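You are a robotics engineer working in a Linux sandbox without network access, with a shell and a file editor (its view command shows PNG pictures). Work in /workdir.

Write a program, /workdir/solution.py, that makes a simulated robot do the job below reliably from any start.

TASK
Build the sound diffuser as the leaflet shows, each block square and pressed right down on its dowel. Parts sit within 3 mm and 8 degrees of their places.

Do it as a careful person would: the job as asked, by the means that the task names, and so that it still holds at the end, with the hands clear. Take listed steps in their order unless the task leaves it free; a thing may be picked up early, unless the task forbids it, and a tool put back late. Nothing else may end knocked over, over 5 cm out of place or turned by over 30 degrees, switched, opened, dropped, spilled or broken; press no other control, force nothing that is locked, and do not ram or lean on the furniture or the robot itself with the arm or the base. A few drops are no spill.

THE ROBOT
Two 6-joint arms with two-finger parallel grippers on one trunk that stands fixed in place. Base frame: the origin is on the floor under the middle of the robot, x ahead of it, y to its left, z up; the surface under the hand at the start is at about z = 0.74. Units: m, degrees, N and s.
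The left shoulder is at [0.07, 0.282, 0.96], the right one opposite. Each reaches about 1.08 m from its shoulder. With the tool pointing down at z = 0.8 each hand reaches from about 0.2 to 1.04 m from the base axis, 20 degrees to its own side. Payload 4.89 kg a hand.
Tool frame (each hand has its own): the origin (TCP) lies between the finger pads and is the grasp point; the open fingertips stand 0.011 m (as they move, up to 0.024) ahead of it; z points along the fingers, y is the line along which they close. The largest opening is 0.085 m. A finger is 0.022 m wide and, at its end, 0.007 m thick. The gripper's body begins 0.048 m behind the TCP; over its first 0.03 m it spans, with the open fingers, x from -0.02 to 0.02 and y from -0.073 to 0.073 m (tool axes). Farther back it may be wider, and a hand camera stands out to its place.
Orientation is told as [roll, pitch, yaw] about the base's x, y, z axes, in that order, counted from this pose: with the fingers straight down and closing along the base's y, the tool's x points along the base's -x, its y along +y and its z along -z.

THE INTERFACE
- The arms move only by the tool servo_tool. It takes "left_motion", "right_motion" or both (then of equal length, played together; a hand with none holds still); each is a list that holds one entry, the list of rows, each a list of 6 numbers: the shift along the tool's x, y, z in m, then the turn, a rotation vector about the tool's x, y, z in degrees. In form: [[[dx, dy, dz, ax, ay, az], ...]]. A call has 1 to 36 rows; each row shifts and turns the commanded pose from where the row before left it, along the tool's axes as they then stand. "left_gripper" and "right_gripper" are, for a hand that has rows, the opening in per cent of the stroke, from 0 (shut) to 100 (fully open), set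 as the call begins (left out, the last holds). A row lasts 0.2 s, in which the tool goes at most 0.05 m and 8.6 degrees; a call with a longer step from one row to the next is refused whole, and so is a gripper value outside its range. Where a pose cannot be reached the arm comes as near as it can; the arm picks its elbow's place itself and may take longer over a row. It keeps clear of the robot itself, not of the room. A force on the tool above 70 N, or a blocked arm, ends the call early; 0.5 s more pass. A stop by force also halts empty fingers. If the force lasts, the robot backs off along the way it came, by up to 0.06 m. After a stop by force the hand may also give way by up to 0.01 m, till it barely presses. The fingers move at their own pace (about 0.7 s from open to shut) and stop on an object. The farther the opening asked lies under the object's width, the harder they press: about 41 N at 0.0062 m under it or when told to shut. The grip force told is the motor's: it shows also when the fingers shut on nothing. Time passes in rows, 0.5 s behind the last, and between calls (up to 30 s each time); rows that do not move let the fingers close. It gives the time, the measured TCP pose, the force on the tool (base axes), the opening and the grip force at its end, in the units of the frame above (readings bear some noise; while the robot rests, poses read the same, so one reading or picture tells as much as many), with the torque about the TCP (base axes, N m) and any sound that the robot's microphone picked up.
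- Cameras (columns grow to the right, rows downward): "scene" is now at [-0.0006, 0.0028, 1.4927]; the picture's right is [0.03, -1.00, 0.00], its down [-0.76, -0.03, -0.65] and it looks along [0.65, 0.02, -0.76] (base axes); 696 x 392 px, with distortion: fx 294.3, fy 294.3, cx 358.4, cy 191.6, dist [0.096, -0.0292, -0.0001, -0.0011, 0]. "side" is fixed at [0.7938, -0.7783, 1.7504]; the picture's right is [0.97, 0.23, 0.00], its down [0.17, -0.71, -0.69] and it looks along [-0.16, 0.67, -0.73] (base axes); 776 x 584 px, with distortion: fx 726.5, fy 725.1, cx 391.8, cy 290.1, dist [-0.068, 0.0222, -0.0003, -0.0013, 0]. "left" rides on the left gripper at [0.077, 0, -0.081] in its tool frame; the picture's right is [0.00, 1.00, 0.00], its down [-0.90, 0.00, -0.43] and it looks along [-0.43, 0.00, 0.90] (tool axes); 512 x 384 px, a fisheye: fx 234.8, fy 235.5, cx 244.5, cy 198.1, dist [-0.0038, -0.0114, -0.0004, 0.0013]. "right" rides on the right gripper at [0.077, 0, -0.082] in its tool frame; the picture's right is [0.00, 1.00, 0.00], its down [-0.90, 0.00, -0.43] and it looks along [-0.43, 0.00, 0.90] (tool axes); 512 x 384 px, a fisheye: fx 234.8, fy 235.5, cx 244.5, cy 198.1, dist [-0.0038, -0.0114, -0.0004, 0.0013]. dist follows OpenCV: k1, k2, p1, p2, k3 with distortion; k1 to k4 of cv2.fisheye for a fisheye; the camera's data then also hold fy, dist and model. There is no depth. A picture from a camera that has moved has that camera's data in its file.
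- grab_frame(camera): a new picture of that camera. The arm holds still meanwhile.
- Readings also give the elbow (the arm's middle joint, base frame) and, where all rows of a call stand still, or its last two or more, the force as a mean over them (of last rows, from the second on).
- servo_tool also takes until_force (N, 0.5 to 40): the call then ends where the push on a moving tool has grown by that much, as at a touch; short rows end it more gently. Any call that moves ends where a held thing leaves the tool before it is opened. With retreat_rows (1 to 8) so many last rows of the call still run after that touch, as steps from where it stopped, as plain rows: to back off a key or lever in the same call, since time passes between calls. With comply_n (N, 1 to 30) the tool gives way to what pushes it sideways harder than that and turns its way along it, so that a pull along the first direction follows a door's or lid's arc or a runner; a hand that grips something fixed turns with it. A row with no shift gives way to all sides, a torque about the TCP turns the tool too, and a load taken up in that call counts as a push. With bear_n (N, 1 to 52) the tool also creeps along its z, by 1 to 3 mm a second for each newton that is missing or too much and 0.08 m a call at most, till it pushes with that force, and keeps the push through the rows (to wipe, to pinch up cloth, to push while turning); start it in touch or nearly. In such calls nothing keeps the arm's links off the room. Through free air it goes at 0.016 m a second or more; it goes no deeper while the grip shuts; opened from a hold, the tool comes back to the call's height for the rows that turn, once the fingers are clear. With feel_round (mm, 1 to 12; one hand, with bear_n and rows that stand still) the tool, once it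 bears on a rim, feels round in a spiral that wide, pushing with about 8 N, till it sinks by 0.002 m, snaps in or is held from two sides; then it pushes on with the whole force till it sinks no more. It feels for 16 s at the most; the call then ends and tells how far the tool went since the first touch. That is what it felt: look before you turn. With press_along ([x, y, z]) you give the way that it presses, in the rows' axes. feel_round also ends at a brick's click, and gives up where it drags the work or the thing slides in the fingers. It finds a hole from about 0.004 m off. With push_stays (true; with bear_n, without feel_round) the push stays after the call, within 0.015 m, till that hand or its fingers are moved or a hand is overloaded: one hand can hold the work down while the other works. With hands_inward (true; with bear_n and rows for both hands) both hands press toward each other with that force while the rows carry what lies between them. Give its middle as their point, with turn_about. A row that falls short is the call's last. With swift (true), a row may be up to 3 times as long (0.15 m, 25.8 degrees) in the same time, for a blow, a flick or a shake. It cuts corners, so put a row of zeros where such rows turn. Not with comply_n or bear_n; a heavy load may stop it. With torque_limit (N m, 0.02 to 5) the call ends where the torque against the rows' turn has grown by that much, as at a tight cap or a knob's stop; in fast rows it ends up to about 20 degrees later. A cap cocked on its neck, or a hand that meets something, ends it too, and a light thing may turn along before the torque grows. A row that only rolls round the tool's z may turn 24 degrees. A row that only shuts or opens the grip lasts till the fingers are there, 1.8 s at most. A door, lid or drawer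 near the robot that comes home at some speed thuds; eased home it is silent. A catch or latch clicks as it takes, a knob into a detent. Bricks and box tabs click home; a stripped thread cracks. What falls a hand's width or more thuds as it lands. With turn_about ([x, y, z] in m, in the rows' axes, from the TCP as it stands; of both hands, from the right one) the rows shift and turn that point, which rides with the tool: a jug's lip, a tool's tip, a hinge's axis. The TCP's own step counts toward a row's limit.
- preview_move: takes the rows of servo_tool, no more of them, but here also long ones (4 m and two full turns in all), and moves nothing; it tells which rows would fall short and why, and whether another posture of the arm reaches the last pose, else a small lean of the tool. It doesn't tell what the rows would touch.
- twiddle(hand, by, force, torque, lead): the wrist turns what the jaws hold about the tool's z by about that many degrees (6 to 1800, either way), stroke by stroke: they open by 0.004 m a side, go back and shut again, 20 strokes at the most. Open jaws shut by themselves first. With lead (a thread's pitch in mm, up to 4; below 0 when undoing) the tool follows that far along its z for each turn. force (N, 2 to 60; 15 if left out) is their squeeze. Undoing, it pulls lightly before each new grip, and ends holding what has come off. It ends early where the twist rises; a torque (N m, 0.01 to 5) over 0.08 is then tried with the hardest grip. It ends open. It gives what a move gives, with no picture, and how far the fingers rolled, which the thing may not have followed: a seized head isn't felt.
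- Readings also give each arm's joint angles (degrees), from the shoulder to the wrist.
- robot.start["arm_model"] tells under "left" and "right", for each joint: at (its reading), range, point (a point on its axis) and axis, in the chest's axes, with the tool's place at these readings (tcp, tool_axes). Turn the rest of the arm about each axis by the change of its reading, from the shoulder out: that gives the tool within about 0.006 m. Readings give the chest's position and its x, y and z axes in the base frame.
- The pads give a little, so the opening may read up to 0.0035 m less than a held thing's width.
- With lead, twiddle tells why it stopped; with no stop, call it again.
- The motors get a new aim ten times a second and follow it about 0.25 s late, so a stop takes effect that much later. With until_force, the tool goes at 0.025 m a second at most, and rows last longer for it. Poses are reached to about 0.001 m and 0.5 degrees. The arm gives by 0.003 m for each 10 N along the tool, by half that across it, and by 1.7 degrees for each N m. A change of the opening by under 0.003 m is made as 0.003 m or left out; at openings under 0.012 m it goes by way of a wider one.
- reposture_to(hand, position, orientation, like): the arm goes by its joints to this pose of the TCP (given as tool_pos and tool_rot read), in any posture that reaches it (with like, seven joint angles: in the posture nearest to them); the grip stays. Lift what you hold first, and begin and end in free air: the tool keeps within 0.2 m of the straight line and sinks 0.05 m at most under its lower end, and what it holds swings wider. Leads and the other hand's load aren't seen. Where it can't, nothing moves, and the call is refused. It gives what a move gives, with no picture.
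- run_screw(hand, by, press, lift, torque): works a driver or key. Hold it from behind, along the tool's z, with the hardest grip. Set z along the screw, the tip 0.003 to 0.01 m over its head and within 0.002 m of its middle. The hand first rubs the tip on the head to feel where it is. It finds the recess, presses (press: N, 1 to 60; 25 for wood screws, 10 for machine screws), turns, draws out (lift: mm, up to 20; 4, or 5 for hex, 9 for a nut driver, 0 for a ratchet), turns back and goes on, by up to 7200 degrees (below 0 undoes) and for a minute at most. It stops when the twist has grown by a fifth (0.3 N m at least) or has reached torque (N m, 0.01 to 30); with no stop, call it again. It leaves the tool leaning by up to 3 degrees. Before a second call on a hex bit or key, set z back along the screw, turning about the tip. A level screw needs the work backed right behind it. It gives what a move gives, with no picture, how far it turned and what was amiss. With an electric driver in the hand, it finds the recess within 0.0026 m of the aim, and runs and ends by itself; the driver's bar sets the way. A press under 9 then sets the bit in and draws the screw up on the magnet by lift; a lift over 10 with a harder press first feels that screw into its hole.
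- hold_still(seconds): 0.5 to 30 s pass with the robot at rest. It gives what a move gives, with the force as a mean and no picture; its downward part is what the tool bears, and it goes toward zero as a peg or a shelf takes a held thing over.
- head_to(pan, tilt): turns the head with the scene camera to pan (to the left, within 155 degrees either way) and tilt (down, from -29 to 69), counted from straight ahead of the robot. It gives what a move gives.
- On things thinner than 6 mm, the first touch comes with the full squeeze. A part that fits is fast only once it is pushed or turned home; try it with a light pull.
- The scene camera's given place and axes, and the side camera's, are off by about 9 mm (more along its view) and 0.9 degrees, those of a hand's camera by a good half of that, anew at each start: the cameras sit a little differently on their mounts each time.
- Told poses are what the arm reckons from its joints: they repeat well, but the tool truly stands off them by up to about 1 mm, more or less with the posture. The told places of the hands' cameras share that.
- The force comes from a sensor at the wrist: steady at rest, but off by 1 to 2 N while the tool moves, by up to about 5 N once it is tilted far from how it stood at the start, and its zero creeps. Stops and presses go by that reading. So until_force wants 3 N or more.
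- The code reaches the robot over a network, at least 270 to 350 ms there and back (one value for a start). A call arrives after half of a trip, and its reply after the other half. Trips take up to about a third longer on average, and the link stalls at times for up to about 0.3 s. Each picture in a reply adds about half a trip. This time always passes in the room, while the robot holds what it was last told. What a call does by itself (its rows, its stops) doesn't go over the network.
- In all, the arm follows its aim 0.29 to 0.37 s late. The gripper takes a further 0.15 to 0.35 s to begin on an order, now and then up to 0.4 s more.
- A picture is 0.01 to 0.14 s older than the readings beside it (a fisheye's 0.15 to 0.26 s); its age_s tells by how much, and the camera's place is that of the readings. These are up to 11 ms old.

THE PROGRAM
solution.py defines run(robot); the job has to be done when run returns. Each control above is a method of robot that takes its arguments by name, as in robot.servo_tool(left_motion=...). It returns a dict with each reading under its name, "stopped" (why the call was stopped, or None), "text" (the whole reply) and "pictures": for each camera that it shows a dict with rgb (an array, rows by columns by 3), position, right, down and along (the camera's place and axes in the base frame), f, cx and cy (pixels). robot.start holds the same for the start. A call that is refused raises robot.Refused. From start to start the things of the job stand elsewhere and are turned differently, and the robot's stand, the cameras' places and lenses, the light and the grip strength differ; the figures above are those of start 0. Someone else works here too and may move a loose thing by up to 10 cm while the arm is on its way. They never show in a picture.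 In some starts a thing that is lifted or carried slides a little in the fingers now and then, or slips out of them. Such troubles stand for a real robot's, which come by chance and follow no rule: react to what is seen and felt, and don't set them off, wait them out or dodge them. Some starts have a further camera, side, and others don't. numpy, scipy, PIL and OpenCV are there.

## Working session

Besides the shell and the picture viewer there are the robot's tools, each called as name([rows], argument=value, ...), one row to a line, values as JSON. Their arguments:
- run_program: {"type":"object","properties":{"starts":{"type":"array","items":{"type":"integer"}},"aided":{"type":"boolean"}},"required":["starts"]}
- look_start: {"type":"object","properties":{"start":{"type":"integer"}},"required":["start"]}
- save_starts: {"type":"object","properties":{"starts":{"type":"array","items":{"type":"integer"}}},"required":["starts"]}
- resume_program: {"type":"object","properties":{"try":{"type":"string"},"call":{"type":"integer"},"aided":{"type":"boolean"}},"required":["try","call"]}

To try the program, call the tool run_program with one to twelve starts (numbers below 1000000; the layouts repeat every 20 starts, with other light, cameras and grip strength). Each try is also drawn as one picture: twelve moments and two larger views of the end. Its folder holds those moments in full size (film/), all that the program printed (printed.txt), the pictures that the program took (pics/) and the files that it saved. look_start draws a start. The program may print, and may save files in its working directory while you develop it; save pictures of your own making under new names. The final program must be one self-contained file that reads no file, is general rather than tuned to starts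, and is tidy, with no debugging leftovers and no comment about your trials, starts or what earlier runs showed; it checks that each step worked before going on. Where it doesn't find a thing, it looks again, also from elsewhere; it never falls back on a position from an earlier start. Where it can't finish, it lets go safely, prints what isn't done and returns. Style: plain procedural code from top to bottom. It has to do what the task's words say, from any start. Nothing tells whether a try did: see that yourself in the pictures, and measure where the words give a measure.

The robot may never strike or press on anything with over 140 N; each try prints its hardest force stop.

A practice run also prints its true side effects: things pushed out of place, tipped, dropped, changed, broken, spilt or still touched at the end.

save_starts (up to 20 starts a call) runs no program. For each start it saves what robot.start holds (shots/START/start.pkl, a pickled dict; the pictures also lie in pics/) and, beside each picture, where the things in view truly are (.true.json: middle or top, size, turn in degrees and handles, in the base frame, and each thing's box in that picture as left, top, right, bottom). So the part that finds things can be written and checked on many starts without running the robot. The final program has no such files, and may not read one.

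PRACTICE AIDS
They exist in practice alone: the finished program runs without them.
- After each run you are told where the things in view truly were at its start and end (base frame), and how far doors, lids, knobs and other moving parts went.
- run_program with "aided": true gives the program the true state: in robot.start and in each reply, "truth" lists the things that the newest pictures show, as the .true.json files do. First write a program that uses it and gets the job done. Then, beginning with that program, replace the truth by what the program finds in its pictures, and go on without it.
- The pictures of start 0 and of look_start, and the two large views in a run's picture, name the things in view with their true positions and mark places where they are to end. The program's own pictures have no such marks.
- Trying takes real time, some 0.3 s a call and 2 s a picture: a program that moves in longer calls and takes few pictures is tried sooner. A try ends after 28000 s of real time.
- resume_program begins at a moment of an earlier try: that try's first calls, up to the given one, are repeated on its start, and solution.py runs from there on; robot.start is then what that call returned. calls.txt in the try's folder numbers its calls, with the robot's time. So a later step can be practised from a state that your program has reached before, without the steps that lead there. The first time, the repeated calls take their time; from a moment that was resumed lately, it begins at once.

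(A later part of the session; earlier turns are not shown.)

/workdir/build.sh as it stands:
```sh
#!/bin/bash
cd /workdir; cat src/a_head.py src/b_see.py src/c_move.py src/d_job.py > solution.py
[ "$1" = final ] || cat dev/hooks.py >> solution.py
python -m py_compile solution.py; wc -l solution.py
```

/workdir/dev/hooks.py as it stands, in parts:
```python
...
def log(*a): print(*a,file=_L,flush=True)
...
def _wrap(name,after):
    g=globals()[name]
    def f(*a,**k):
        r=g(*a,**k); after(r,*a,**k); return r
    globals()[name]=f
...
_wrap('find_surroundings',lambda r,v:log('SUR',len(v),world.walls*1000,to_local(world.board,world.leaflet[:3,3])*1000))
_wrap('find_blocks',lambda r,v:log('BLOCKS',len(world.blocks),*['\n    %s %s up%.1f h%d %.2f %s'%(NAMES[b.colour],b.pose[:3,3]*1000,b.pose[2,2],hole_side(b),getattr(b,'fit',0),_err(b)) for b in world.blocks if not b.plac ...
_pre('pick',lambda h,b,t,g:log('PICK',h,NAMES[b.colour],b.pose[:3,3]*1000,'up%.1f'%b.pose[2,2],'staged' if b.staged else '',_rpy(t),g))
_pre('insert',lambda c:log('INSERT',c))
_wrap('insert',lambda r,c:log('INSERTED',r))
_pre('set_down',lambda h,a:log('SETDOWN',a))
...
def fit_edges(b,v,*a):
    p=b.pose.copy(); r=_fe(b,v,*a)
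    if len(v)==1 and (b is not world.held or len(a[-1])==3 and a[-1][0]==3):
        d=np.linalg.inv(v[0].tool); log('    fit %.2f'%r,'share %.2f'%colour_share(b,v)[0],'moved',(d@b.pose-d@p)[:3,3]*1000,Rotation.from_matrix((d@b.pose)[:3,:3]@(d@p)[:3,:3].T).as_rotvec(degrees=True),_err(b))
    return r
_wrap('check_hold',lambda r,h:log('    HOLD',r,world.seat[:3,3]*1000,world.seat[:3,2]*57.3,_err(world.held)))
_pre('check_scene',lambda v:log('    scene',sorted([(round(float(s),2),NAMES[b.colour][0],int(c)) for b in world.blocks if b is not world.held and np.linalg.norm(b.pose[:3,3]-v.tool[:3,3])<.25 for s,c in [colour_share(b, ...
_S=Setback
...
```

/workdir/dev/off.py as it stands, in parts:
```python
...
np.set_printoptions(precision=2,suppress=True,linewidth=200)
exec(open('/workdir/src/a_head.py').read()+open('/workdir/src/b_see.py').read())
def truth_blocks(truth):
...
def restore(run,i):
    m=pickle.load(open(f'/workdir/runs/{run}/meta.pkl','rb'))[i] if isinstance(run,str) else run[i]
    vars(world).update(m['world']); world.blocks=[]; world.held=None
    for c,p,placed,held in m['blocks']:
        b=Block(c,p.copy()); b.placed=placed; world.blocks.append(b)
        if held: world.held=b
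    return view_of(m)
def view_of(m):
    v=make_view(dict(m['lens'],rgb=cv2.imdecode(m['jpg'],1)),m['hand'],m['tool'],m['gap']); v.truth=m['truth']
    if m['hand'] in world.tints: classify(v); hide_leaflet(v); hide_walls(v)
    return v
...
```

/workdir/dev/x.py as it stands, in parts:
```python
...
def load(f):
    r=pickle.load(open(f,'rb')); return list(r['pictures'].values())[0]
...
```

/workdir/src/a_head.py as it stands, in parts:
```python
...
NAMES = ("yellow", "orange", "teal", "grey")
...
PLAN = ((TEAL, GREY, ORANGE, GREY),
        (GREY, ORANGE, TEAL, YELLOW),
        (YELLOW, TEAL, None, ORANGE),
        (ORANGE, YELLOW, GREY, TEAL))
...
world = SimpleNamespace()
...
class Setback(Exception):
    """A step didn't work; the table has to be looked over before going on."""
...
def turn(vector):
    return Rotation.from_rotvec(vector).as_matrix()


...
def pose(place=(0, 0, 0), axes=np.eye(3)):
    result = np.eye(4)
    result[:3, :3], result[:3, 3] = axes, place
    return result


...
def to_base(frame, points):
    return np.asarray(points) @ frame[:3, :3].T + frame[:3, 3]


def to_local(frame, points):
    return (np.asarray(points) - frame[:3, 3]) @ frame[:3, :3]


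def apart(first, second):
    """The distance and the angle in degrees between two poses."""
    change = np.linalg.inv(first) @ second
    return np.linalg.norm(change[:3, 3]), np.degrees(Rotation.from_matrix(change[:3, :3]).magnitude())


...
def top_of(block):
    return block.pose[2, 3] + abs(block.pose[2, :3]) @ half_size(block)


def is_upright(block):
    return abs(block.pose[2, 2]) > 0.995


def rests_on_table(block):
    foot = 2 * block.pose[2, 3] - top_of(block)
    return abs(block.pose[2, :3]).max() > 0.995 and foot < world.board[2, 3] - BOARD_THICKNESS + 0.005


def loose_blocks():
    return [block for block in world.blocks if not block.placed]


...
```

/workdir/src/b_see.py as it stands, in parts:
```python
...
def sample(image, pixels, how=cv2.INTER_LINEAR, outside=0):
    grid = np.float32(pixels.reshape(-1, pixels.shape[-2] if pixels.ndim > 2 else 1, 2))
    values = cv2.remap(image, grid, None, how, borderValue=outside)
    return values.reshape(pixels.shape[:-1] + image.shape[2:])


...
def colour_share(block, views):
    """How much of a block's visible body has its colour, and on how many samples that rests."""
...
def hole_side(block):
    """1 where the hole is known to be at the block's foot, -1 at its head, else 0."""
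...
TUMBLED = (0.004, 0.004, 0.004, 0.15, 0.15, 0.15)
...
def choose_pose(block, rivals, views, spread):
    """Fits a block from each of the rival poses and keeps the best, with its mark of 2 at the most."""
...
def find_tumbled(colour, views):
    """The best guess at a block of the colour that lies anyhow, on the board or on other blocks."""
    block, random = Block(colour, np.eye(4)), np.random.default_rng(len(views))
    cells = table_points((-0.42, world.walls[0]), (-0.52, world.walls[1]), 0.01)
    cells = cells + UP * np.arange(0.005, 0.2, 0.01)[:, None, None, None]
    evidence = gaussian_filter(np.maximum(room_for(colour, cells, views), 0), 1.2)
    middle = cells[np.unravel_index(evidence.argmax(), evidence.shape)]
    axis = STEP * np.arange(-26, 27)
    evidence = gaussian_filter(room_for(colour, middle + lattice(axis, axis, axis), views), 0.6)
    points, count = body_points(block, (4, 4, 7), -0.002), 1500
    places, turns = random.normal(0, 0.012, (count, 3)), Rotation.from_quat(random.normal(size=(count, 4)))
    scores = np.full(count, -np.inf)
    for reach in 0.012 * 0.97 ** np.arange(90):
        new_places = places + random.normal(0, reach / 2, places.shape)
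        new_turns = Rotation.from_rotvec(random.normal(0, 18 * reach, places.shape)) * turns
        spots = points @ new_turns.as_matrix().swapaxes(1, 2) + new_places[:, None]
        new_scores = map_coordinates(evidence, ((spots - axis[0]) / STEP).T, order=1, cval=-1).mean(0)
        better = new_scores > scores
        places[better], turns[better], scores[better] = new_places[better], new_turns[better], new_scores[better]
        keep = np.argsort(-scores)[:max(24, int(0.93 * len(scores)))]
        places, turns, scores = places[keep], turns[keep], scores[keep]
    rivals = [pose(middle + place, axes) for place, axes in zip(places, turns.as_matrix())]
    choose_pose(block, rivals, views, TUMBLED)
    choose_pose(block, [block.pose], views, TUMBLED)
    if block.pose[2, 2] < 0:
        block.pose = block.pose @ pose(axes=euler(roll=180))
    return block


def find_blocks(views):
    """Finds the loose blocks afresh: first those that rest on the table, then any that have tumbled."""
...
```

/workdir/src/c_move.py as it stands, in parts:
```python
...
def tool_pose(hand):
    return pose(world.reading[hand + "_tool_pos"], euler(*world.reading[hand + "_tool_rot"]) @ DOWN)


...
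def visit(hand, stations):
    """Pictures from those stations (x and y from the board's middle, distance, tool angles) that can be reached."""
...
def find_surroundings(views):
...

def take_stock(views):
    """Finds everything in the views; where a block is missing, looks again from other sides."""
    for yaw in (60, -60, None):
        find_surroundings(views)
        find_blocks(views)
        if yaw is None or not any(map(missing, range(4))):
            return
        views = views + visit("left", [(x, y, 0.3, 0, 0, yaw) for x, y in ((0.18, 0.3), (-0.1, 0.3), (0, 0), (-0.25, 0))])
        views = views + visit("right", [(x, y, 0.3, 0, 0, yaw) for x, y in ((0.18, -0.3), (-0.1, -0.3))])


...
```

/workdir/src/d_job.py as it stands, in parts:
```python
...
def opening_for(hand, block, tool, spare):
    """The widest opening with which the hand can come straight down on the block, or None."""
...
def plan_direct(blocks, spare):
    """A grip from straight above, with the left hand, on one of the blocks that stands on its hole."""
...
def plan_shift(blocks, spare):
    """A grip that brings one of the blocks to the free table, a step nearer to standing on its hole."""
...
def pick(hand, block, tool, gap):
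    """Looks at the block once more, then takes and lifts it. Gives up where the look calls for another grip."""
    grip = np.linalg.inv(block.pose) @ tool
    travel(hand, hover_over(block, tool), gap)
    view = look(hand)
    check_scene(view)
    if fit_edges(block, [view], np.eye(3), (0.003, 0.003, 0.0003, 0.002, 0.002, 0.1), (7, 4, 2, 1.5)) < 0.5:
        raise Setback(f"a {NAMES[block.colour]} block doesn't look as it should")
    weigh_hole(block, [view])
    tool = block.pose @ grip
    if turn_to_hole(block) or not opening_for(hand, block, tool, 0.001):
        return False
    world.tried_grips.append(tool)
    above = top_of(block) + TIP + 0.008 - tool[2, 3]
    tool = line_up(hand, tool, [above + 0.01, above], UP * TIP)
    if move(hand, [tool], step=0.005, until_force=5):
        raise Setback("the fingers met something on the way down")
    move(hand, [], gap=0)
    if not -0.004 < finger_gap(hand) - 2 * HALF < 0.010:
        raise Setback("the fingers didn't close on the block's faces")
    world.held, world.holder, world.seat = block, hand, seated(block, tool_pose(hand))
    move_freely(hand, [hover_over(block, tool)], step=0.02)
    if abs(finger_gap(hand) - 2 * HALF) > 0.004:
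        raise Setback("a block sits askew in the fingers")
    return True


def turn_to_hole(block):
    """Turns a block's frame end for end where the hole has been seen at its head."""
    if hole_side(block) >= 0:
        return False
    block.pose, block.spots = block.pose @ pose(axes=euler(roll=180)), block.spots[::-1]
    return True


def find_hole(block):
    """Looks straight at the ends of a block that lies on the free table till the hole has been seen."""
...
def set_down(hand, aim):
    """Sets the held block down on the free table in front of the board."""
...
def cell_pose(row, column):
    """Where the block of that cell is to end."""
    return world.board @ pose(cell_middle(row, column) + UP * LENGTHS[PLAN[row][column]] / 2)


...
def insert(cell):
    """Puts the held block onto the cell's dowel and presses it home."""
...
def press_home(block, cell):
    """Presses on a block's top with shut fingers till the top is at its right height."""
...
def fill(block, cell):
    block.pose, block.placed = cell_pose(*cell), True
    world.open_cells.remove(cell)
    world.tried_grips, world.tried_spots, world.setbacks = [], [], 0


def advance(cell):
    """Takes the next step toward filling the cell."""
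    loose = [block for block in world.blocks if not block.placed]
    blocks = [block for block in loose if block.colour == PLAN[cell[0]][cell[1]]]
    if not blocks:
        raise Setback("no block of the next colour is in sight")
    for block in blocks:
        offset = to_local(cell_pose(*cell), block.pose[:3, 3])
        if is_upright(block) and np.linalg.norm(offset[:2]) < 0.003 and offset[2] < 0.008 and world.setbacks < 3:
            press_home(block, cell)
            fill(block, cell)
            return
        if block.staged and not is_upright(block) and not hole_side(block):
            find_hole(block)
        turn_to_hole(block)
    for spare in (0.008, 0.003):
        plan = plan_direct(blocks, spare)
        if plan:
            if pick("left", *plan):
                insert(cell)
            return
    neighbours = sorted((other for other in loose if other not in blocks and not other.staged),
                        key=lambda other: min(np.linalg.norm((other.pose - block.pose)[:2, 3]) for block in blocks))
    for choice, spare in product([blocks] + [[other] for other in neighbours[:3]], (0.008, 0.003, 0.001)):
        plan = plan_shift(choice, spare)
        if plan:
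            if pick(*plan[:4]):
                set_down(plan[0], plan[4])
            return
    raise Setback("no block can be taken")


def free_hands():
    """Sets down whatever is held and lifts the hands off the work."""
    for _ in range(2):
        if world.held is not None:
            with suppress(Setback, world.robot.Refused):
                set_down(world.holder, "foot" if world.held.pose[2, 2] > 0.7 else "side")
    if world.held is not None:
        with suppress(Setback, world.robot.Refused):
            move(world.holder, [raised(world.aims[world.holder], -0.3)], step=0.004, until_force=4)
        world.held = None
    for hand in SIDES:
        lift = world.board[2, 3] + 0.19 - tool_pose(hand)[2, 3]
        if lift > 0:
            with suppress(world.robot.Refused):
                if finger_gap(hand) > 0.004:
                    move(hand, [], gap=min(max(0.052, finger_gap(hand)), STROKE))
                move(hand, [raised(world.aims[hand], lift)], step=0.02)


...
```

View /workdir/dev/a.png

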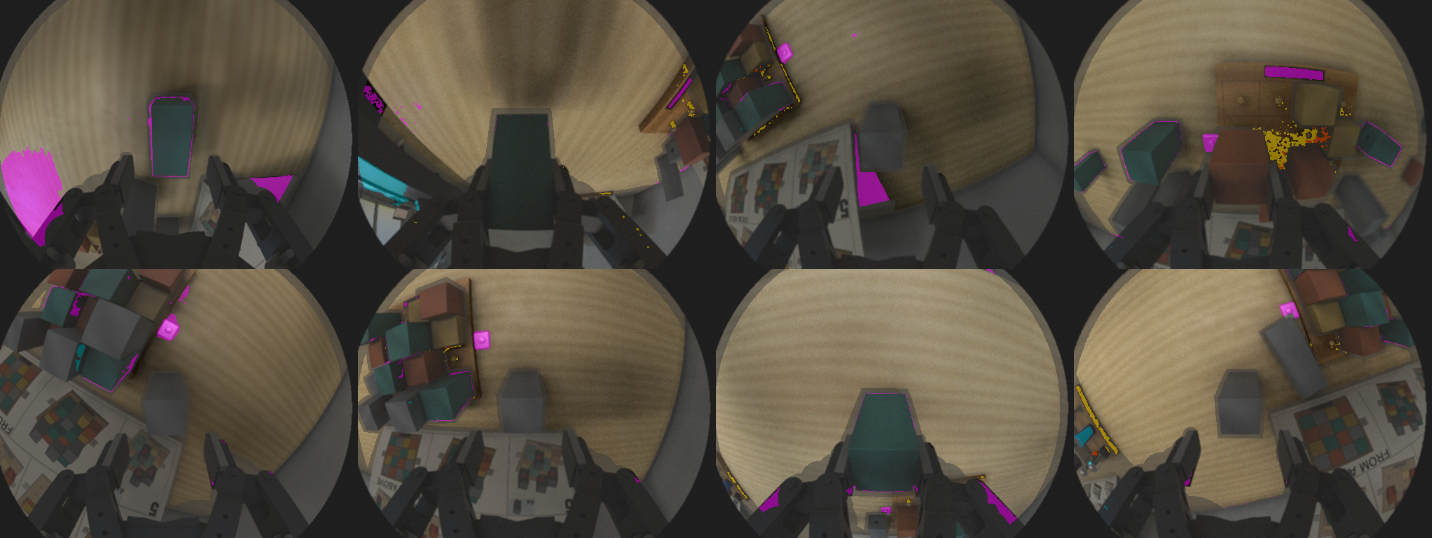

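```bash
cd /workdir; python - <<'EOF'
def sub(f,a,b):
    s=open(f).read(); assert s.count(a)==1,(f,a,s.count(a)); open(f,'w').write(s.replace(a,b))
def cut(f,a,b,new):
    s=open(f).read(); i=s.index(a); j=s.index(b,i) if b else len(s); open(f,'w').write(s[:i]+new+s[j:])
A,B,C,D=['src/'+x for x in ('a_head.py','b_see.py','c_move.py','d_job.py')]
cut(C,'def take_stock(',None,'''def look_round(block):
    """Slanting pictures of a block from as many sides as a hand can reach."""
    x, y, _ = to_local(world.board, block.pose[:3, 3])
    distance = 0.21 + top_of(block) - world.board[2, 3]
    slants = ((0, 30, 0), (-30, 0, 0), (0, -22, 0), (30, 0, 0), (0, -15, 90), (0, -15, -90))
    return visit("left" if y > -0.12 else "right", [(x, y, distance, *angles) for angles in slants])


def take_stock(views):
    """Finds everything in the views; looks again, from elsewhere, where a block is missing or lies oddly."""
    inspected = []
    for yaw in (60, -60, None):
        find_surroundings(views)
        find_blocks(views)
        odd = [block for block in loose_blocks() if (block.mark < 1.55 or not rests_on_table(block))
               and not any(apart(block.pose, frame)[0] < 0.03 for frame in inspected)]
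        if yaw is None or not (odd or any(map(missing, range(4)))):
            break
        for block in odd[:3]:
            inspected.append(block.pose)
            views = views + look_round(block)
        if any(map(missing, range(4))):
            for hand, spots in (("left", ((0.18, 0.3), (-0.1, 0.3), (0, 0), (-0.25, 0))),
                                ("right", ((0.18, -0.3), (-0.1, -0.3)))):
                views = views + visit(hand, [(x, y, 0.3, 0, 0, yaw) for x, y in spots])


def check_scene(view):
    """Makes sure that the loose blocks near the hand still show where they were."""
    for block in loose_blocks():
        if rests_on_table(block) and apart(block.pose, view.tool)[0] < 0.25:
            share, count = colour_share(block, [view])
            if count > 32 and share < 0.3:
                raise Setback(f"a {NAMES[block.colour]} block isn't where it was")
''')
cut(D,'def advance(','def free_hands','''def advance(cell):
    """Takes the next step toward filling the cell."""
    blocks = [block for block in loose_blocks() if block.colour == PLAN[cell[0]][cell[1]]]
    for block in blocks:
        if block.staged and not is_upright(block) and not hole_side(block):
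            find_hole(block)
        turn_to_hole(block)
        offset = to_local(cell_pose(*cell), block.pose[:3, 3])
        if block.pose[2, 2] > 0.995 and np.linalg.norm(offset[:2]) < 0.003 and offset[2] < 0.008:
            press_home(block, cell)
            fill(block, cell)
            return
    strays = [block for block in loose_blocks() if not rests_on_table(block)]
    if strays and shift_one([strays]):
        return
    for spare in (0.008, 0.003):
        plan = plan_direct(blocks, spare)
        if plan:
            if pick("left", *plan):
                insert(cell)
            return
    if not blocks:
        raise Setback("no block of the next colour is in sight")
    neighbours = sorted((other for other in loose_blocks() if other not in blocks and not other.staged),
                        key=lambda other: min(apart(other.pose, block.pose)[0] for block in blocks))
    if not shift_one([blocks] + [[other] for other in neighbours[:3]]):
        raise Setback("no block can be taken")


def shift_one(choices):
    """Brings a block to the free table, from the first of the groups in which one can be taken."""
    for blocks, spare in product(choices, (0.008, 0.003, 0.001)):
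        plan = plan_shift(blocks, spare)
        if plan:
            hand, block, tool, gap, aim = plan
            if pick(hand, block, tool, gap):
                set_down(hand, aim)
            return True
    return False


''')
sub(D,'''    tool = block.pose @ grip
    if turn_to_hole(block) or not opening_for(hand, block, tool, 0.001):
        return False
    world.tried_grips.append(tool)
''','''    tool = block.pose @ grip
    if turn_to_hole(block):
        return False
    world.tried_grips.append(tool)
    if not opening_for(hand, block, tool, 0.0005):
        return False
''')
H='dev/hooks.py'
sub(H,"getattr(b,'fit',0)","b.mark")
sub(H,"_wrap('insert',lambda r,c:log('INSERTED',r))","_wrap('fill',lambda r,b,c:log('FILLED',c))")
sub(H,"if len(v)==1 and (b is not world.held or len(a[-1])==3 and a[-1][0]==3):","if len(v)==1 and b is not world.held:")
sub(H,"_wrap('check_hold',","_wrap('measure_hold',lambda r,v:log('    mark %.2f'%r,'slid',(np.linalg.inv(v.tool)@world.held.pose-world.seat)[:3,3]*1000,'%.1f'%apart(v.tool@world.seat,world.held.pose)[1]))\n_wrap('line_up',lambda r,h,t,hs,p:log('    lined',(to_base(tool_pose(h),p)-to_base(t,p))[:2]*1000,'corr',(r-t)[:2,3]*1000))\n_wrap('check_hold',")
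sub(H,"for b in world.blocks if b is not world.held and np","for b in loose_blocks() if np")
sub(H,"'up%.1f'%b.pose[2,2],'staged'","'up%.2f'%b.pose[2,2],'staged'")
sub(H,"up%.1f h%d","up%.2f h%d")
EOF
./build.sh; cat dev/t3.py | head -40
```

```text
1466 solution.py
exec(open('/workdir/dev/off.py').read()); exec(open('/workdir/src/c_move.py').read()+open('/workdir/src/d_job.py').read())
rng=np.random.default_rng(0)
def dbg(b):
    print('leaflet',to_local(world.leaflet,b.pose[:3,3])*1000,b.pose[:3,2])
    r=[]
    for cost,tool in grips(b,range(-48,49,12),(0,-10,10,-20,20)):
        if in_reach('left',tool) and clearance('left',tool,.038,ground())>.0025:
            S=obstacles([b]); cl=[clearance('left',tool,.05,S[i:i+1]) for i in (1,4)]+[clearance('left',tool,.05,S[5:]),clearance('left',tool,.05,box_planes(b.pose,half_size(b))[None])]
            r.append((min(cl),np.array(cl)*1000,rpy(tool),cost,in_reach('left',hover_over(b,tool))))
    for x in sorted(r,key=lambda x:-x[0])[:8]: print(x[1:])
def rpy(t): return Rotation.from_matrix(t[:3,:3]@DOWN).as_euler('xyz',degrees=True).round()
for s in map(int,sys.argv[1].split(',')) if len(sys.argv)>1 else range(20):
    st=pickle.load(open(f'shots/{s}/start.pkl','rb')); world.mounts={h:np.zeros(6) for h in SIDES}
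    world.reading=st; sp=[spot_board(make_view(st['pictures']['scene']))]+[spot_board(make_view(st['pictures'][h],h,tool_pose(h))) for h in SIDES]; b=np.median([x[1][:3,3] for x in sp],axis=0)
    if len(sys.argv)>2: print([(round(float(x[0]),2),x[1][:2,3]) for x in sp])
    world.board=pose([0.617+0.05*round((b[0]-.617)/.05),0.09+0.05*round((b[1]-.09)/.05),.752]); world.walls=np.array([.376,.496]); world.held=None
    L=layout(s); world.blocks=truth_blocks(L); lf=[t for t in L if 'diffuser leaflet' in t['name']]
    world.leaflet=pose([*lf[0]['centre'][:2],.74],euler(yaw=lf[0]['yaw']+90))@pose([-LEAFLET_DEPTH/2,0,0]) if lf else world.board@pose([.15,-.02,-.012])
    t0=time.time(); out=[]; 
    vp=[viewpoint(h,to_base(world.board,(x,y,0)),d,a) is not None for S in (BOARD_STATIONS,TABLE_STATIONS) for h in SIDES for x,y,d,*a in S[h]]
    cells=sorted((c for c in product(range(4),range(4)) if PLAN[c[0]][c[1]] is not None),key=lambda c:PLAN[c[0]][c[1]])
    cur={'left':pose(to_base(world.board,(-.2,.22,.3)),DOWN),'right':pose((.42,-.42,1.05),DOWN)}
    def tr(h,goal,gap):
        try: w=route(h,cur[h],goal,gap)
        except Setback: out.append('NOROUTE')
        cur[h]=goal
    for it in range(40):
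        if not cells: break
        c=cells[0]; loose=[b for b in world.blocks if not b.placed]; blocks=[b for b in loose if b.colour==PLAN[c[0]][c[1]]]
        plan=plan_direct(blocks,.008); sp=''
        if not plan: plan=plan_direct(blocks,.003); sp='!'
        if plan:
            b,tool,gap=plan; tr('left',hover_over(b,tool),gap); world.held=b; world.seat=seated(b,tool)
            home=max((cell_pose(*c)@pose(axes=euler(yaw=y)) for y in (0,90,180,270)),key=lambda f:-(f@np.linalg.inv(world.seat))[0,0])
            tr('left',raised(home@np.linalg.inv(world.seat),LENGTHS[b.colour]+.012),.038); world.held=None
            b.pose=home; b.placed=True; cells.pop(0); out.append(NAMES[b.colour][0]+sp+('n' if gap<.055 else '')); continue
        nb=sorted((o for o in loose if o not in blocks and not o.staged),key=lambda o:min(np.linalg.norm((o.pose-b.pose)[:2,3]) for b in blocks))
        for choice,spare in product([blocks]+[[o] for o in nb[:3]],(.008,.003,.001)):
            plan=plan_shift(choice,spare)
            if plan: break
```

run_program(starts=[0,5,13,15], aided=true)

```text
start 0: the program ran to its end; ended at 28 s after 13 calls; force stops 0; side effects: none; picture: runs/008_start0/film.png
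truly, at the start (base frame, m): yellow diffuser block middle [0.558, 0.21, 0.755], turned -68.0 degrees; yellow diffuser block middle [0.493, 0.056, 0.755], turned -134.0 degrees; yellow diffuser block middle [0.442, 0.207, 0.755], turned -104.0 degrees; orange diffuser block middle [0.656, 0.33, 0.767], turned -104.0 degrees; orange diffuser block middle [0.576, -0.168, 0.767], turned -64.0 degrees; orange diffuser block middle [0.711, 0.414, 0.759], turned -109.0 degrees; orange diffuser block middle [0.656, -0.186, 0.759], turned -125.0 degrees; teal diffuser block middle [0.874, 0.379, 0.759], turned 15.0 degrees; teal diffuser block middle [0.844, -0.16, 0.759], turned 151.0 degrees; teal diffuser block middle [0.667, 0.241, 0.759], turned 166.0 degrees; teal diffuser block middle [0.646, -0.077, 0.78], turned -97.0 degrees; grey diffuser block middle [0.738, 0.247, 0.792], turned -93.0 degrees; grey diffuser block middle [0.73, -0.03, 0.759], turned 11.0 degrees; grey diffuser block middle [0.736, 0.309, 0.792], turned -108.0 degrees; grey diffuser block middle [0.743, -0.116, 0.792], turned -113.0 degrees; diffuser leaflet middle [0.914, 0.111, 0.873], turned -93.0 degrees
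truly, at the end (base frame, m): yellow diffuser block middle [0.558, 0.21, 0.755], turned -68.0 degrees; yellow diffuser block middle [0.493, 0.056, 0.755], turned -134.0 degrees; yellow diffuser block middle [0.442, 0.207, 0.755], turned -104.0 degrees; orange diffuser block middle [0.656, 0.33, 0.767], turned -104.0 degrees; orange diffuser block middle [0.576, -0.168, 0.767], turned -64.0 degrees; orange diffuser block middle [0.711, 0.414, 0.759], turned -109.0 degrees; orange diffuser block middle [0.656, -0.186, 0.759], turned -125.0 degrees; teal diffuser block middle [0.874, 0.379, 0.759], turned 15.0 degrees; teal diffuser block middle [0.844, -0.16, 0.759], turned 151.0 degrees; teal diffuser block middle [0.667, 0.241, 0.759], turned 166.0 degrees; teal diffuser block middle [0.646, -0.077, 0.78], turned -97.0 degrees; grey diffuser block middle [0.738, 0.247, 0.792], turned -93.0 degrees; grey diffuser block middle [0.73, -0.03, 0.759], turned 11.0 degrees; grey diffuser block middle [0.736, 0.309, 0.792], turned -108.0 degrees; grey diffuser block middle [0.743, -0.116, 0.792], turned -113.0 degrees; diffuser leaflet middle [0.914, 0.111, 0.873], turned -93.0 degrees
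le "solution.py", line 385, in mean_step
    low, high = (sample(layer(view), spots) for spots in pixels)
    ^^^^^^^^^
  File "solution.py", line 385, in <genexpr>
    low, high = (sample(layer(view), spots) for spots in pixels)
                 ~~~~~~^^^^^^^^^^^^^^^^^^^^
  File "solution.py", line 215, in sample
    values = cv2.remap(image, grid, None, how, borderValue=outside)
cv2.error: OpenCV(4.12.0) /io/opencv/modules/imgproc/src/imgwarp.cpp:1713: error: (-215:Assertion failed) dst.cols < SHRT_MAX && dst.rows < SHRT_MAX && src.cols < SHRT_MAX && src.rows < SHRT_MAX in function 'remap'


calls 13 pics 6 real 27

start 5: the program ran to its end; ended at 30 s after 13 calls; force stops 0; side effects: none; picture: runs/008_start5/film.png
truly, at the start (base frame, m): yellow diffuser block middle [0.535, 0.238, 0.755], turned -57.0 degrees; yellow diffuser block middle [0.492, 0.044, 0.755], turned -155.0 degrees; yellow diffuser block middle [0.573, 0.339, 0.755], turned -104.0 degrees; orange diffuser block middle [0.673, 0.358, 0.759], turned 178.0 degrees; orange diffuser block middle [0.598, -0.172, 0.767], turned -98.0 degrees; orange diffuser block middle [0.608, 0.464, 0.759], turned -57.0 degrees; orange diffuser block middle [0.648, -0.251, 0.767], turned -95.0 degrees; teal diffuser block middle [0.771, 0.401, 0.78], turned -109.0 degrees; teal diffuser block middle [0.739, -0.225, 0.759], turned 36.0 degrees; teal diffuser block middle [0.65, 0.253, 0.78], turned -92.0 degrees; teal diffuser block middle [0.681, -0.058, 0.78], turned -77.0 degrees; grey diffuser block middle [0.74, 0.229, 0.792], turned -60.0 degrees; grey diffuser block middle [0.751, -0.058, 0.792], turned -81.0 degrees; grey diffuser block middle [0.743, 0.328, 0.792],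 turned -118.0 degrees; grey diffuser block middle [0.719, -0.125, 0.792], turned -99.0 degrees
truly, at the end (base frame, m): yellow diffuser block middle [0.535, 0.238, 0.755], turned -57.0 degrees; yellow diffuser block middle [0.492, 0.044, 0.755], turned -155.0 degrees; yellow diffuser block middle [0.573, 0.339, 0.755], turned -104.0 degrees; orange diffuser block middle [0.673, 0.358, 0.759], turned 178.0 degrees; orange diffuser block middle [0.598, -0.172, 0.767], turned -98.0 degrees; orange diffuser block middle [0.608, 0.464, 0.759], turned -57.0 degrees; orange diffuser block middle [0.648, -0.251, 0.767], turned -95.0 degrees; teal diffuser block middle [0.771, 0.401, 0.78], turned -109.0 degrees; teal diffuser block middle [0.739, -0.225, 0.759], turned 36.0 degrees; teal diffuser block middle [0.65, 0.253, 0.78], turned -92.0 degrees; teal diffuser block middle [0.681, -0.058, 0.78], turned -77.0 degrees; grey diffuser block middle [0.74, 0.229, 0.792], turned -60.0 degrees; grey diffuser block middle [0.751, -0.058, 0.792], turned -81.0 degrees; grey diffuser block middle [0.743, 0.328, 0.792], turned -118.0 degrees; grey diffuser block middle [0.719, -0.125, 0.792], turned -99.0 degrees; diffuser leaflet middle [0.905, 0.09, 0.873], turned -93.0 degrees
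le "solution.py", line 385, in mean_step
    low, high = (sample(layer(view), spots) for spots in pixels)
    ^^^^^^^^^
  File "solution.py", line 385, in <genexpr>
    low, high = (sample(layer(view), spots) for spots in pixels)
                 ~~~~~~^^^^^^^^^^^^^^^^^^^^
  File "solution.py", line 215, in sample
    values = cv2.remap(image, grid, None, how, borderValue=outside)
cv2.error: OpenCV(4.12.0) /io/opencv/modules/imgproc/src/imgwarp.cpp:1713: error: (-215:Assertion failed) dst.cols < SHRT_MAX && dst.rows < SHRT_MAX && src.cols < SHRT_MAX && src.rows < SHRT_MAX in function 'remap'


calls 13 pics 6 real 28

start 13: the program ran to its end; ended at 31 s after 13 calls; force stops 0; side effects: none; picture: runs/008_start13/film.png
truly, at the start (base frame, m): yellow diffuser block middle [0.534, 0.252, 0.755], turned 60.0 degrees; yellow diffuser block middle [0.531, -0.052, 0.755], turned -114.0 degrees; yellow diffuser block middle [0.601, 0.308, 0.755], turned -81.0 degrees; orange diffuser block middle [0.678, 0.321, 0.767], turned -92.0 degrees; orange diffuser block middle [0.754, -0.178, 0.759], turned 87.0 degrees; orange diffuser block middle [0.572, 0.429, 0.759], turned 87.0 degrees; orange diffuser block middle [0.684, -0.33, 0.759], turned 143.0 degrees; teal diffuser block middle [0.785, 0.372, 0.759], turned 90.0 degrees; teal diffuser block middle [0.815, -0.204, 0.78], turned -99.0 degrees; teal diffuser block middle [0.65, 0.245, 0.78], turned -89.0 degrees; teal diffuser block middle [0.54, 0.033, 0.78], turned -99.0 degrees; grey diffuser block middle [0.785, 0.185, 0.792], turned -86.0 degrees; grey diffuser block middle [0.743, -0.021, 0.759], turned -1.0 degrees; grey diffuser block middle [0.742, 0.27, 0.792], turned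 -113.0 degrees; grey diffuser block middle [0.691, -0.135, 0.792], turned -95.0 degrees; filter capacitor middle [0.677, -0.492, 0.783], turned -90.0 degrees
truly, at the end (base frame, m): yellow diffuser block middle [0.534, 0.252, 0.755], turned 60.0 degrees; yellow diffuser block middle [0.531, -0.052, 0.755], turned -114.0 degrees; yellow diffuser block middle [0.601, 0.308, 0.755], turned -81.0 degrees; orange diffuser block middle [0.678, 0.321, 0.767], turned -92.0 degrees; orange diffuser block middle [0.754, -0.178, 0.759], turned 87.0 degrees; orange diffuser block middle [0.572, 0.429, 0.759], turned 87.0 degrees; orange diffuser block middle [0.684, -0.33, 0.759], turned 143.0 degrees; teal diffuser block middle [0.785, 0.372, 0.759], turned 90.0 degrees; teal diffuser block middle [0.815, -0.204, 0.78], turned -99.0 degrees; teal diffuser block middle [0.65, 0.245, 0.78], turned -89.0 degrees; teal diffuser block middle [0.54, 0.033, 0.78], turned -99.0 degrees; grey diffuser block middle [0.785, 0.185, 0.792], turned -86.0 degrees; grey diffuser block middle [0.743, -0.021, 0.759], turned -1.0 degrees; grey diffuser block middle [0.742, 0.27, 0.792], turned -113.0 degrees; grey diffuser block middle [0.691, -0.135, 0.792], turned -95.0 degrees; diffuser leaflet middle [0.926, 0.085, 0.873], turned -91.0 degrees
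le "solution.py", line 385, in mean_step
    low, high = (sample(layer(view), spots) for spots in pixels)
    ^^^^^^^^^
  File "solution.py", line 385, in <genexpr>
    low, high = (sample(layer(view), spots) for spots in pixels)
                 ~~~~~~^^^^^^^^^^^^^^^^^^^^
  File "solution.py", line 215, in sample
    values = cv2.remap(image, grid, None, how, borderValue=outside)
cv2.error: OpenCV(4.12.0) /io/opencv/modules/imgproc/src/imgwarp.cpp:1713: error: (-215:Assertion failed) dst.cols < SHRT_MAX && dst.rows < SHRT_MAX && src.cols < SHRT_MAX && src.rows < SHRT_MAX in function 'remap'


calls 13 pics 6 real 29

start 15: the program ran to its end; ended at 28 s after 13 calls; force stops 0; side effects: none; picture: runs/008_start15/film.png
truly, at the start (base frame, m): yellow diffuser block middle [0.576, 0.174, 0.755], turned -98.0 degrees; yellow diffuser block middle [0.62, -0.069, 0.755], turned 44.0 degrees; yellow diffuser block middle [0.688, 0.231, 0.755], turned -52.0 degrees; orange diffuser block middle [0.752, 0.317, 0.767], turned -74.0 degrees; orange diffuser block middle [0.726, -0.163, 0.767], turned -118.0 degrees; orange diffuser block middle [0.659, 0.416, 0.767], turned -106.0 degrees; orange diffuser block middle [0.769, -0.307, 0.759], turned 106.0 degrees; teal diffuser block middle [0.914, 0.375, 0.759], turned -100.0 degrees; teal diffuser block middle [0.925, -0.224, 0.759], turned -56.0 degrees; teal diffuser block middle [0.758, 0.244, 0.78], turned -84.0 degrees; teal diffuser block middle [0.728, -0.051, 0.759], turned 36.0 degrees; grey diffuser block middle [0.829, 0.223, 0.759], turned 27.0 degrees; grey diffuser block middle [0.82, -0.047, 0.759], turned -160.0 degrees; grey diffuser block middle [0.846, 0.315, 0.792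], turned -75.0 degrees; grey diffuser block middle [0.84, -0.133, 0.792], turned -101.0 degrees
truly, at the end (base frame, m): yellow diffuser block middle [0.576, 0.174, 0.755], turned -98.0 degrees; yellow diffuser block middle [0.62, -0.069, 0.755], turned 44.0 degrees; yellow diffuser block middle [0.688, 0.231, 0.755], turned -52.0 degrees; orange diffuser block middle [0.752, 0.317, 0.767], turned -74.0 degrees; orange diffuser block middle [0.726, -0.163, 0.767], turned -118.0 degrees; orange diffuser block middle [0.659, 0.416, 0.767], turned -106.0 degrees; orange diffuser block middle [0.769, -0.307, 0.759], turned 106.0 degrees; teal diffuser block middle [0.914, 0.375, 0.759], turned -100.0 degrees; teal diffuser block middle [0.925, -0.224, 0.759], turned -56.0 degrees; teal diffuser block middle [0.758, 0.244, 0.78], turned -84.0 degrees; teal diffuser block middle [0.728, -0.051, 0.759], turned 36.0 degrees; grey diffuser block middle [0.829, 0.223, 0.759], turned 27.0 degrees; grey diffuser block middle [0.82, -0.047, 0.759], turned -160.0 degrees; grey diffuser block middle [0.846, 0.315, 0.792], turned -75.0 degrees; grey diffuser block middle [0.84, -0.133, 0.792], turned -101.0 degrees; diffuser leaflet middle [1.009, 0.063, 0.873], turned -88.0 degrees
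le "solution.py", line 385, in mean_step
    low, high = (sample(layer(view), spots) for spots in pixels)
    ^^^^^^^^^
  File "solution.py", line 385, in <genexpr>
    low, high = (sample(layer(view), spots) for spots in pixels)
                 ~~~~~~^^^^^^^^^^^^^^^^^^^^
  File "solution.py", line 215, in sample
    values = cv2.remap(image, grid, None, how, borderValue=outside)
cv2.error: OpenCV(4.12.0) /io/opencv/modules/imgproc/src/imgwarp.cpp:1713: error: (-215:Assertion failed) dst.cols < SHRT_MAX && dst.rows < SHRT_MAX && src.cols < SHRT_MAX && src.rows < SHRT_MAX in function 'remap'


calls 13 pics 6 real 29
```

```bash
cd /workdir; python - <<'EOF'
def sub(f,a,b):
    s=open(f).read(); assert s.count(a)==1,(f,a,s.count(a)); open(f,'w').write(s.replace(a,b))
B='src/b_see.py'
sub(B,'''    grid = np.float32(pixels.reshape(-1, pixels.shape[-2] if pixels.ndim > 2 else 1, 2))
    values = cv2.remap(image, grid, None, how, borderValue=outside)
    return values.reshape(pixels.shape[:-1] + image.shape[2:])
''','''    count = pixels.size // 2
    grid = np.zeros((count // 256 + 1, 256, 2), np.float32)
    grid.flat[:pixels.size] = pixels.ravel()
    values = cv2.remap(image, grid, None, how, borderValue=outside).reshape(-1, *image.shape[2:])
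    return values[:count].reshape(pixels.shape[:-1] + image.shape[2:])
''')
sub(B,"grid.flat[:pixels.size]","grid.ravel()[:pixels.size]")
EOF
cat > dev/t7.py <<'EOF'
exec(open('/workdir/dev/off.py').read()); exec(open('/workdir/src/c_move.py').read()+open('/workdir/src/d_job.py').read())
run=sys.argv[1]; M=pickle.load(open(f'runs/{run}/meta.pkl','rb')); restore(M,16); world.blocks=[]; world.held=None
V=[view_of(m) for m in M[:16]]; t=time.time(); find_surroundings(V); find_blocks(V); print(time.time()-t,len(world.blocks),min(b.mark for b in world.blocks))
for b in list(world.blocks)[::2]:
    world.blocks.remove(b); t=time.time(); n=find_tumbled(b.colour,V); world.blocks.append(b)
    print(NAMES[b.colour],'%.2f %.2f'%(b.mark,n.mark),(n.pose-b.pose)[:3,3]*1000,np.degrees(np.arccos(np.minimum(1,abs(n.pose[:3,:3].T@b.pose[:3,:3]).max(1)))),'%.2f'%(n.pose[:3,2]@b.pose[:3,2]),'%.1fs'%(time.time()-t))
EOF
export OMP_NUM_THREADS=1; python dev/t7.py 007_start0 & python dev/t7.py 007_start15 > /tmp/b.txt 2>&1; wait; cat /tmp/b.txt; ./build.sh
```

```text
11.360416889190674 15 1.7494748810778584
teal 1.77 1.77 [ 0.02 -0.05  0.01] [0.19 0.12 0.22] 1.00 5.3s
grey 1.84 1.85 [ 0.   -0.    0.11] [0.3  0.2  0.36] 1.00 6.9s
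grey 1.80 1.81 [0.11 0.08 0.  ] [0.38 0.26 0.44] 1.00 6.2s
yellow 1.81 1.46 [-0.99  0.08  0.16] [ 5.3  17.89 17.31] 0.29 3.4s
orange 1.86 1.87 [-0.   -0.06 -0.04] [0.06 0.47 0.46] 1.00 4.4s
teal 1.81 1.81 [0.02 0.05 0.07] [0.67 0.63 0.24] -1.00 5.0s
yellow 1.84 1.45 [-0.97  1.34  1.83] [ 3.55 19.79 19.58] 0.33 3.9s
orange 1.84 1.83 [0.07 0.   0.05] [0.87 0.85 0.21] 1.00 4.1s
9.332620620727539 15 1.6611826202562243
grey 1.84 1.57 [-0.68  0.29  0.29] [6.11 6.09 1.04] 1.00 6.5s
yellow 1.81 1.81 [ 0.02  0.08 -0.04] [0.66 0.22 0.66] 1.00 3.7s
teal 1.70 1.70 [0.03 0.19 0.23] [0.46 0.09 0.46] 1.00 4.4s
orange 1.79 1.78 [0.01 0.05 0.13] [0.14 0.29 0.32] 1.00 4.3s
grey 1.74 1.75 [ 0.05  0.12 -0.04] [0.48 0.44 0.2 ] 1.00 5.9s
orange 1.77 1.78 [-0.   -0.   -0.09] [0.58 0.55 0.2 ] 1.00 3.9s
teal 1.72 1.70 [ 0.01 -0.1  -0.04] [0.96 0.95 0.12] -1.00 4.2s
orange 1.71 1.72 [-0.08 -0.11  0.21] [0.25 0.2  0.28] 1.00 4.4s
1468 solution.py
```

```bash
cd /workdir; python - <<'EOF'
def sub(f,a,b):
    s=open(f).read(); assert s.count(a)==1,(f,a,s.count(a)); open(f,'w').write(s.replace(a,b))
B='src/b_see.py'
sub(B,'''    choose_pose(block, [block.pose], views, TUMBLED)
''','''    swings = [np.zeros(3), *np.radians(np.vstack([angle * np.eye(3) for angle in (-15, 15, 45, 90)]))]
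    for _ in range(3):
        choose_pose(block, [block.pose @ pose(axes=turn(swing)) for swing in swings], views, TUMBLED)
''')
sub(B,"max(24, int(0.93","max(16, int(0.93")
EOF
export OMP_NUM_THREADS=1; python dev/t7.py 007_start0 | grep -E "yellow|grey" & python dev/t7.py 007_start15 > /tmp/b.txt 2>&1; wait; grep -E "yellow|grey" /tmp/b.txt; ./build.sh
```

```text
grey 1.84 1.85 [ 0.   -0.    0.11] [0.3  0.2  0.36] 1.00 10.4s
grey 1.80 1.81 [0.09 0.07 0.01] [0.42 0.32 0.45] 1.00 9.1s
yellow 1.81 1.83 [-0.08  0.07 -0.1 ] [0.79 0.16 0.81] 1.00 5.9s
yellow 1.84 1.85 [-0.05 -0.02 -0.23] [0.   0.34 0.34] 1.00 6.7s
grey 1.84 1.85 [-0.01  0.01  0.09] [0.17 0.13 0.2 ] 1.00 9.1s
yellow 1.81 1.81 [ 0.02  0.08 -0.04] [0.22 0.66 0.66] 1.00 5.7s
grey 1.74 1.75 [ 0.05  0.1  -0.02] [0.44 0.4  0.21] 1.00 8.8s
1470 solution.py
```

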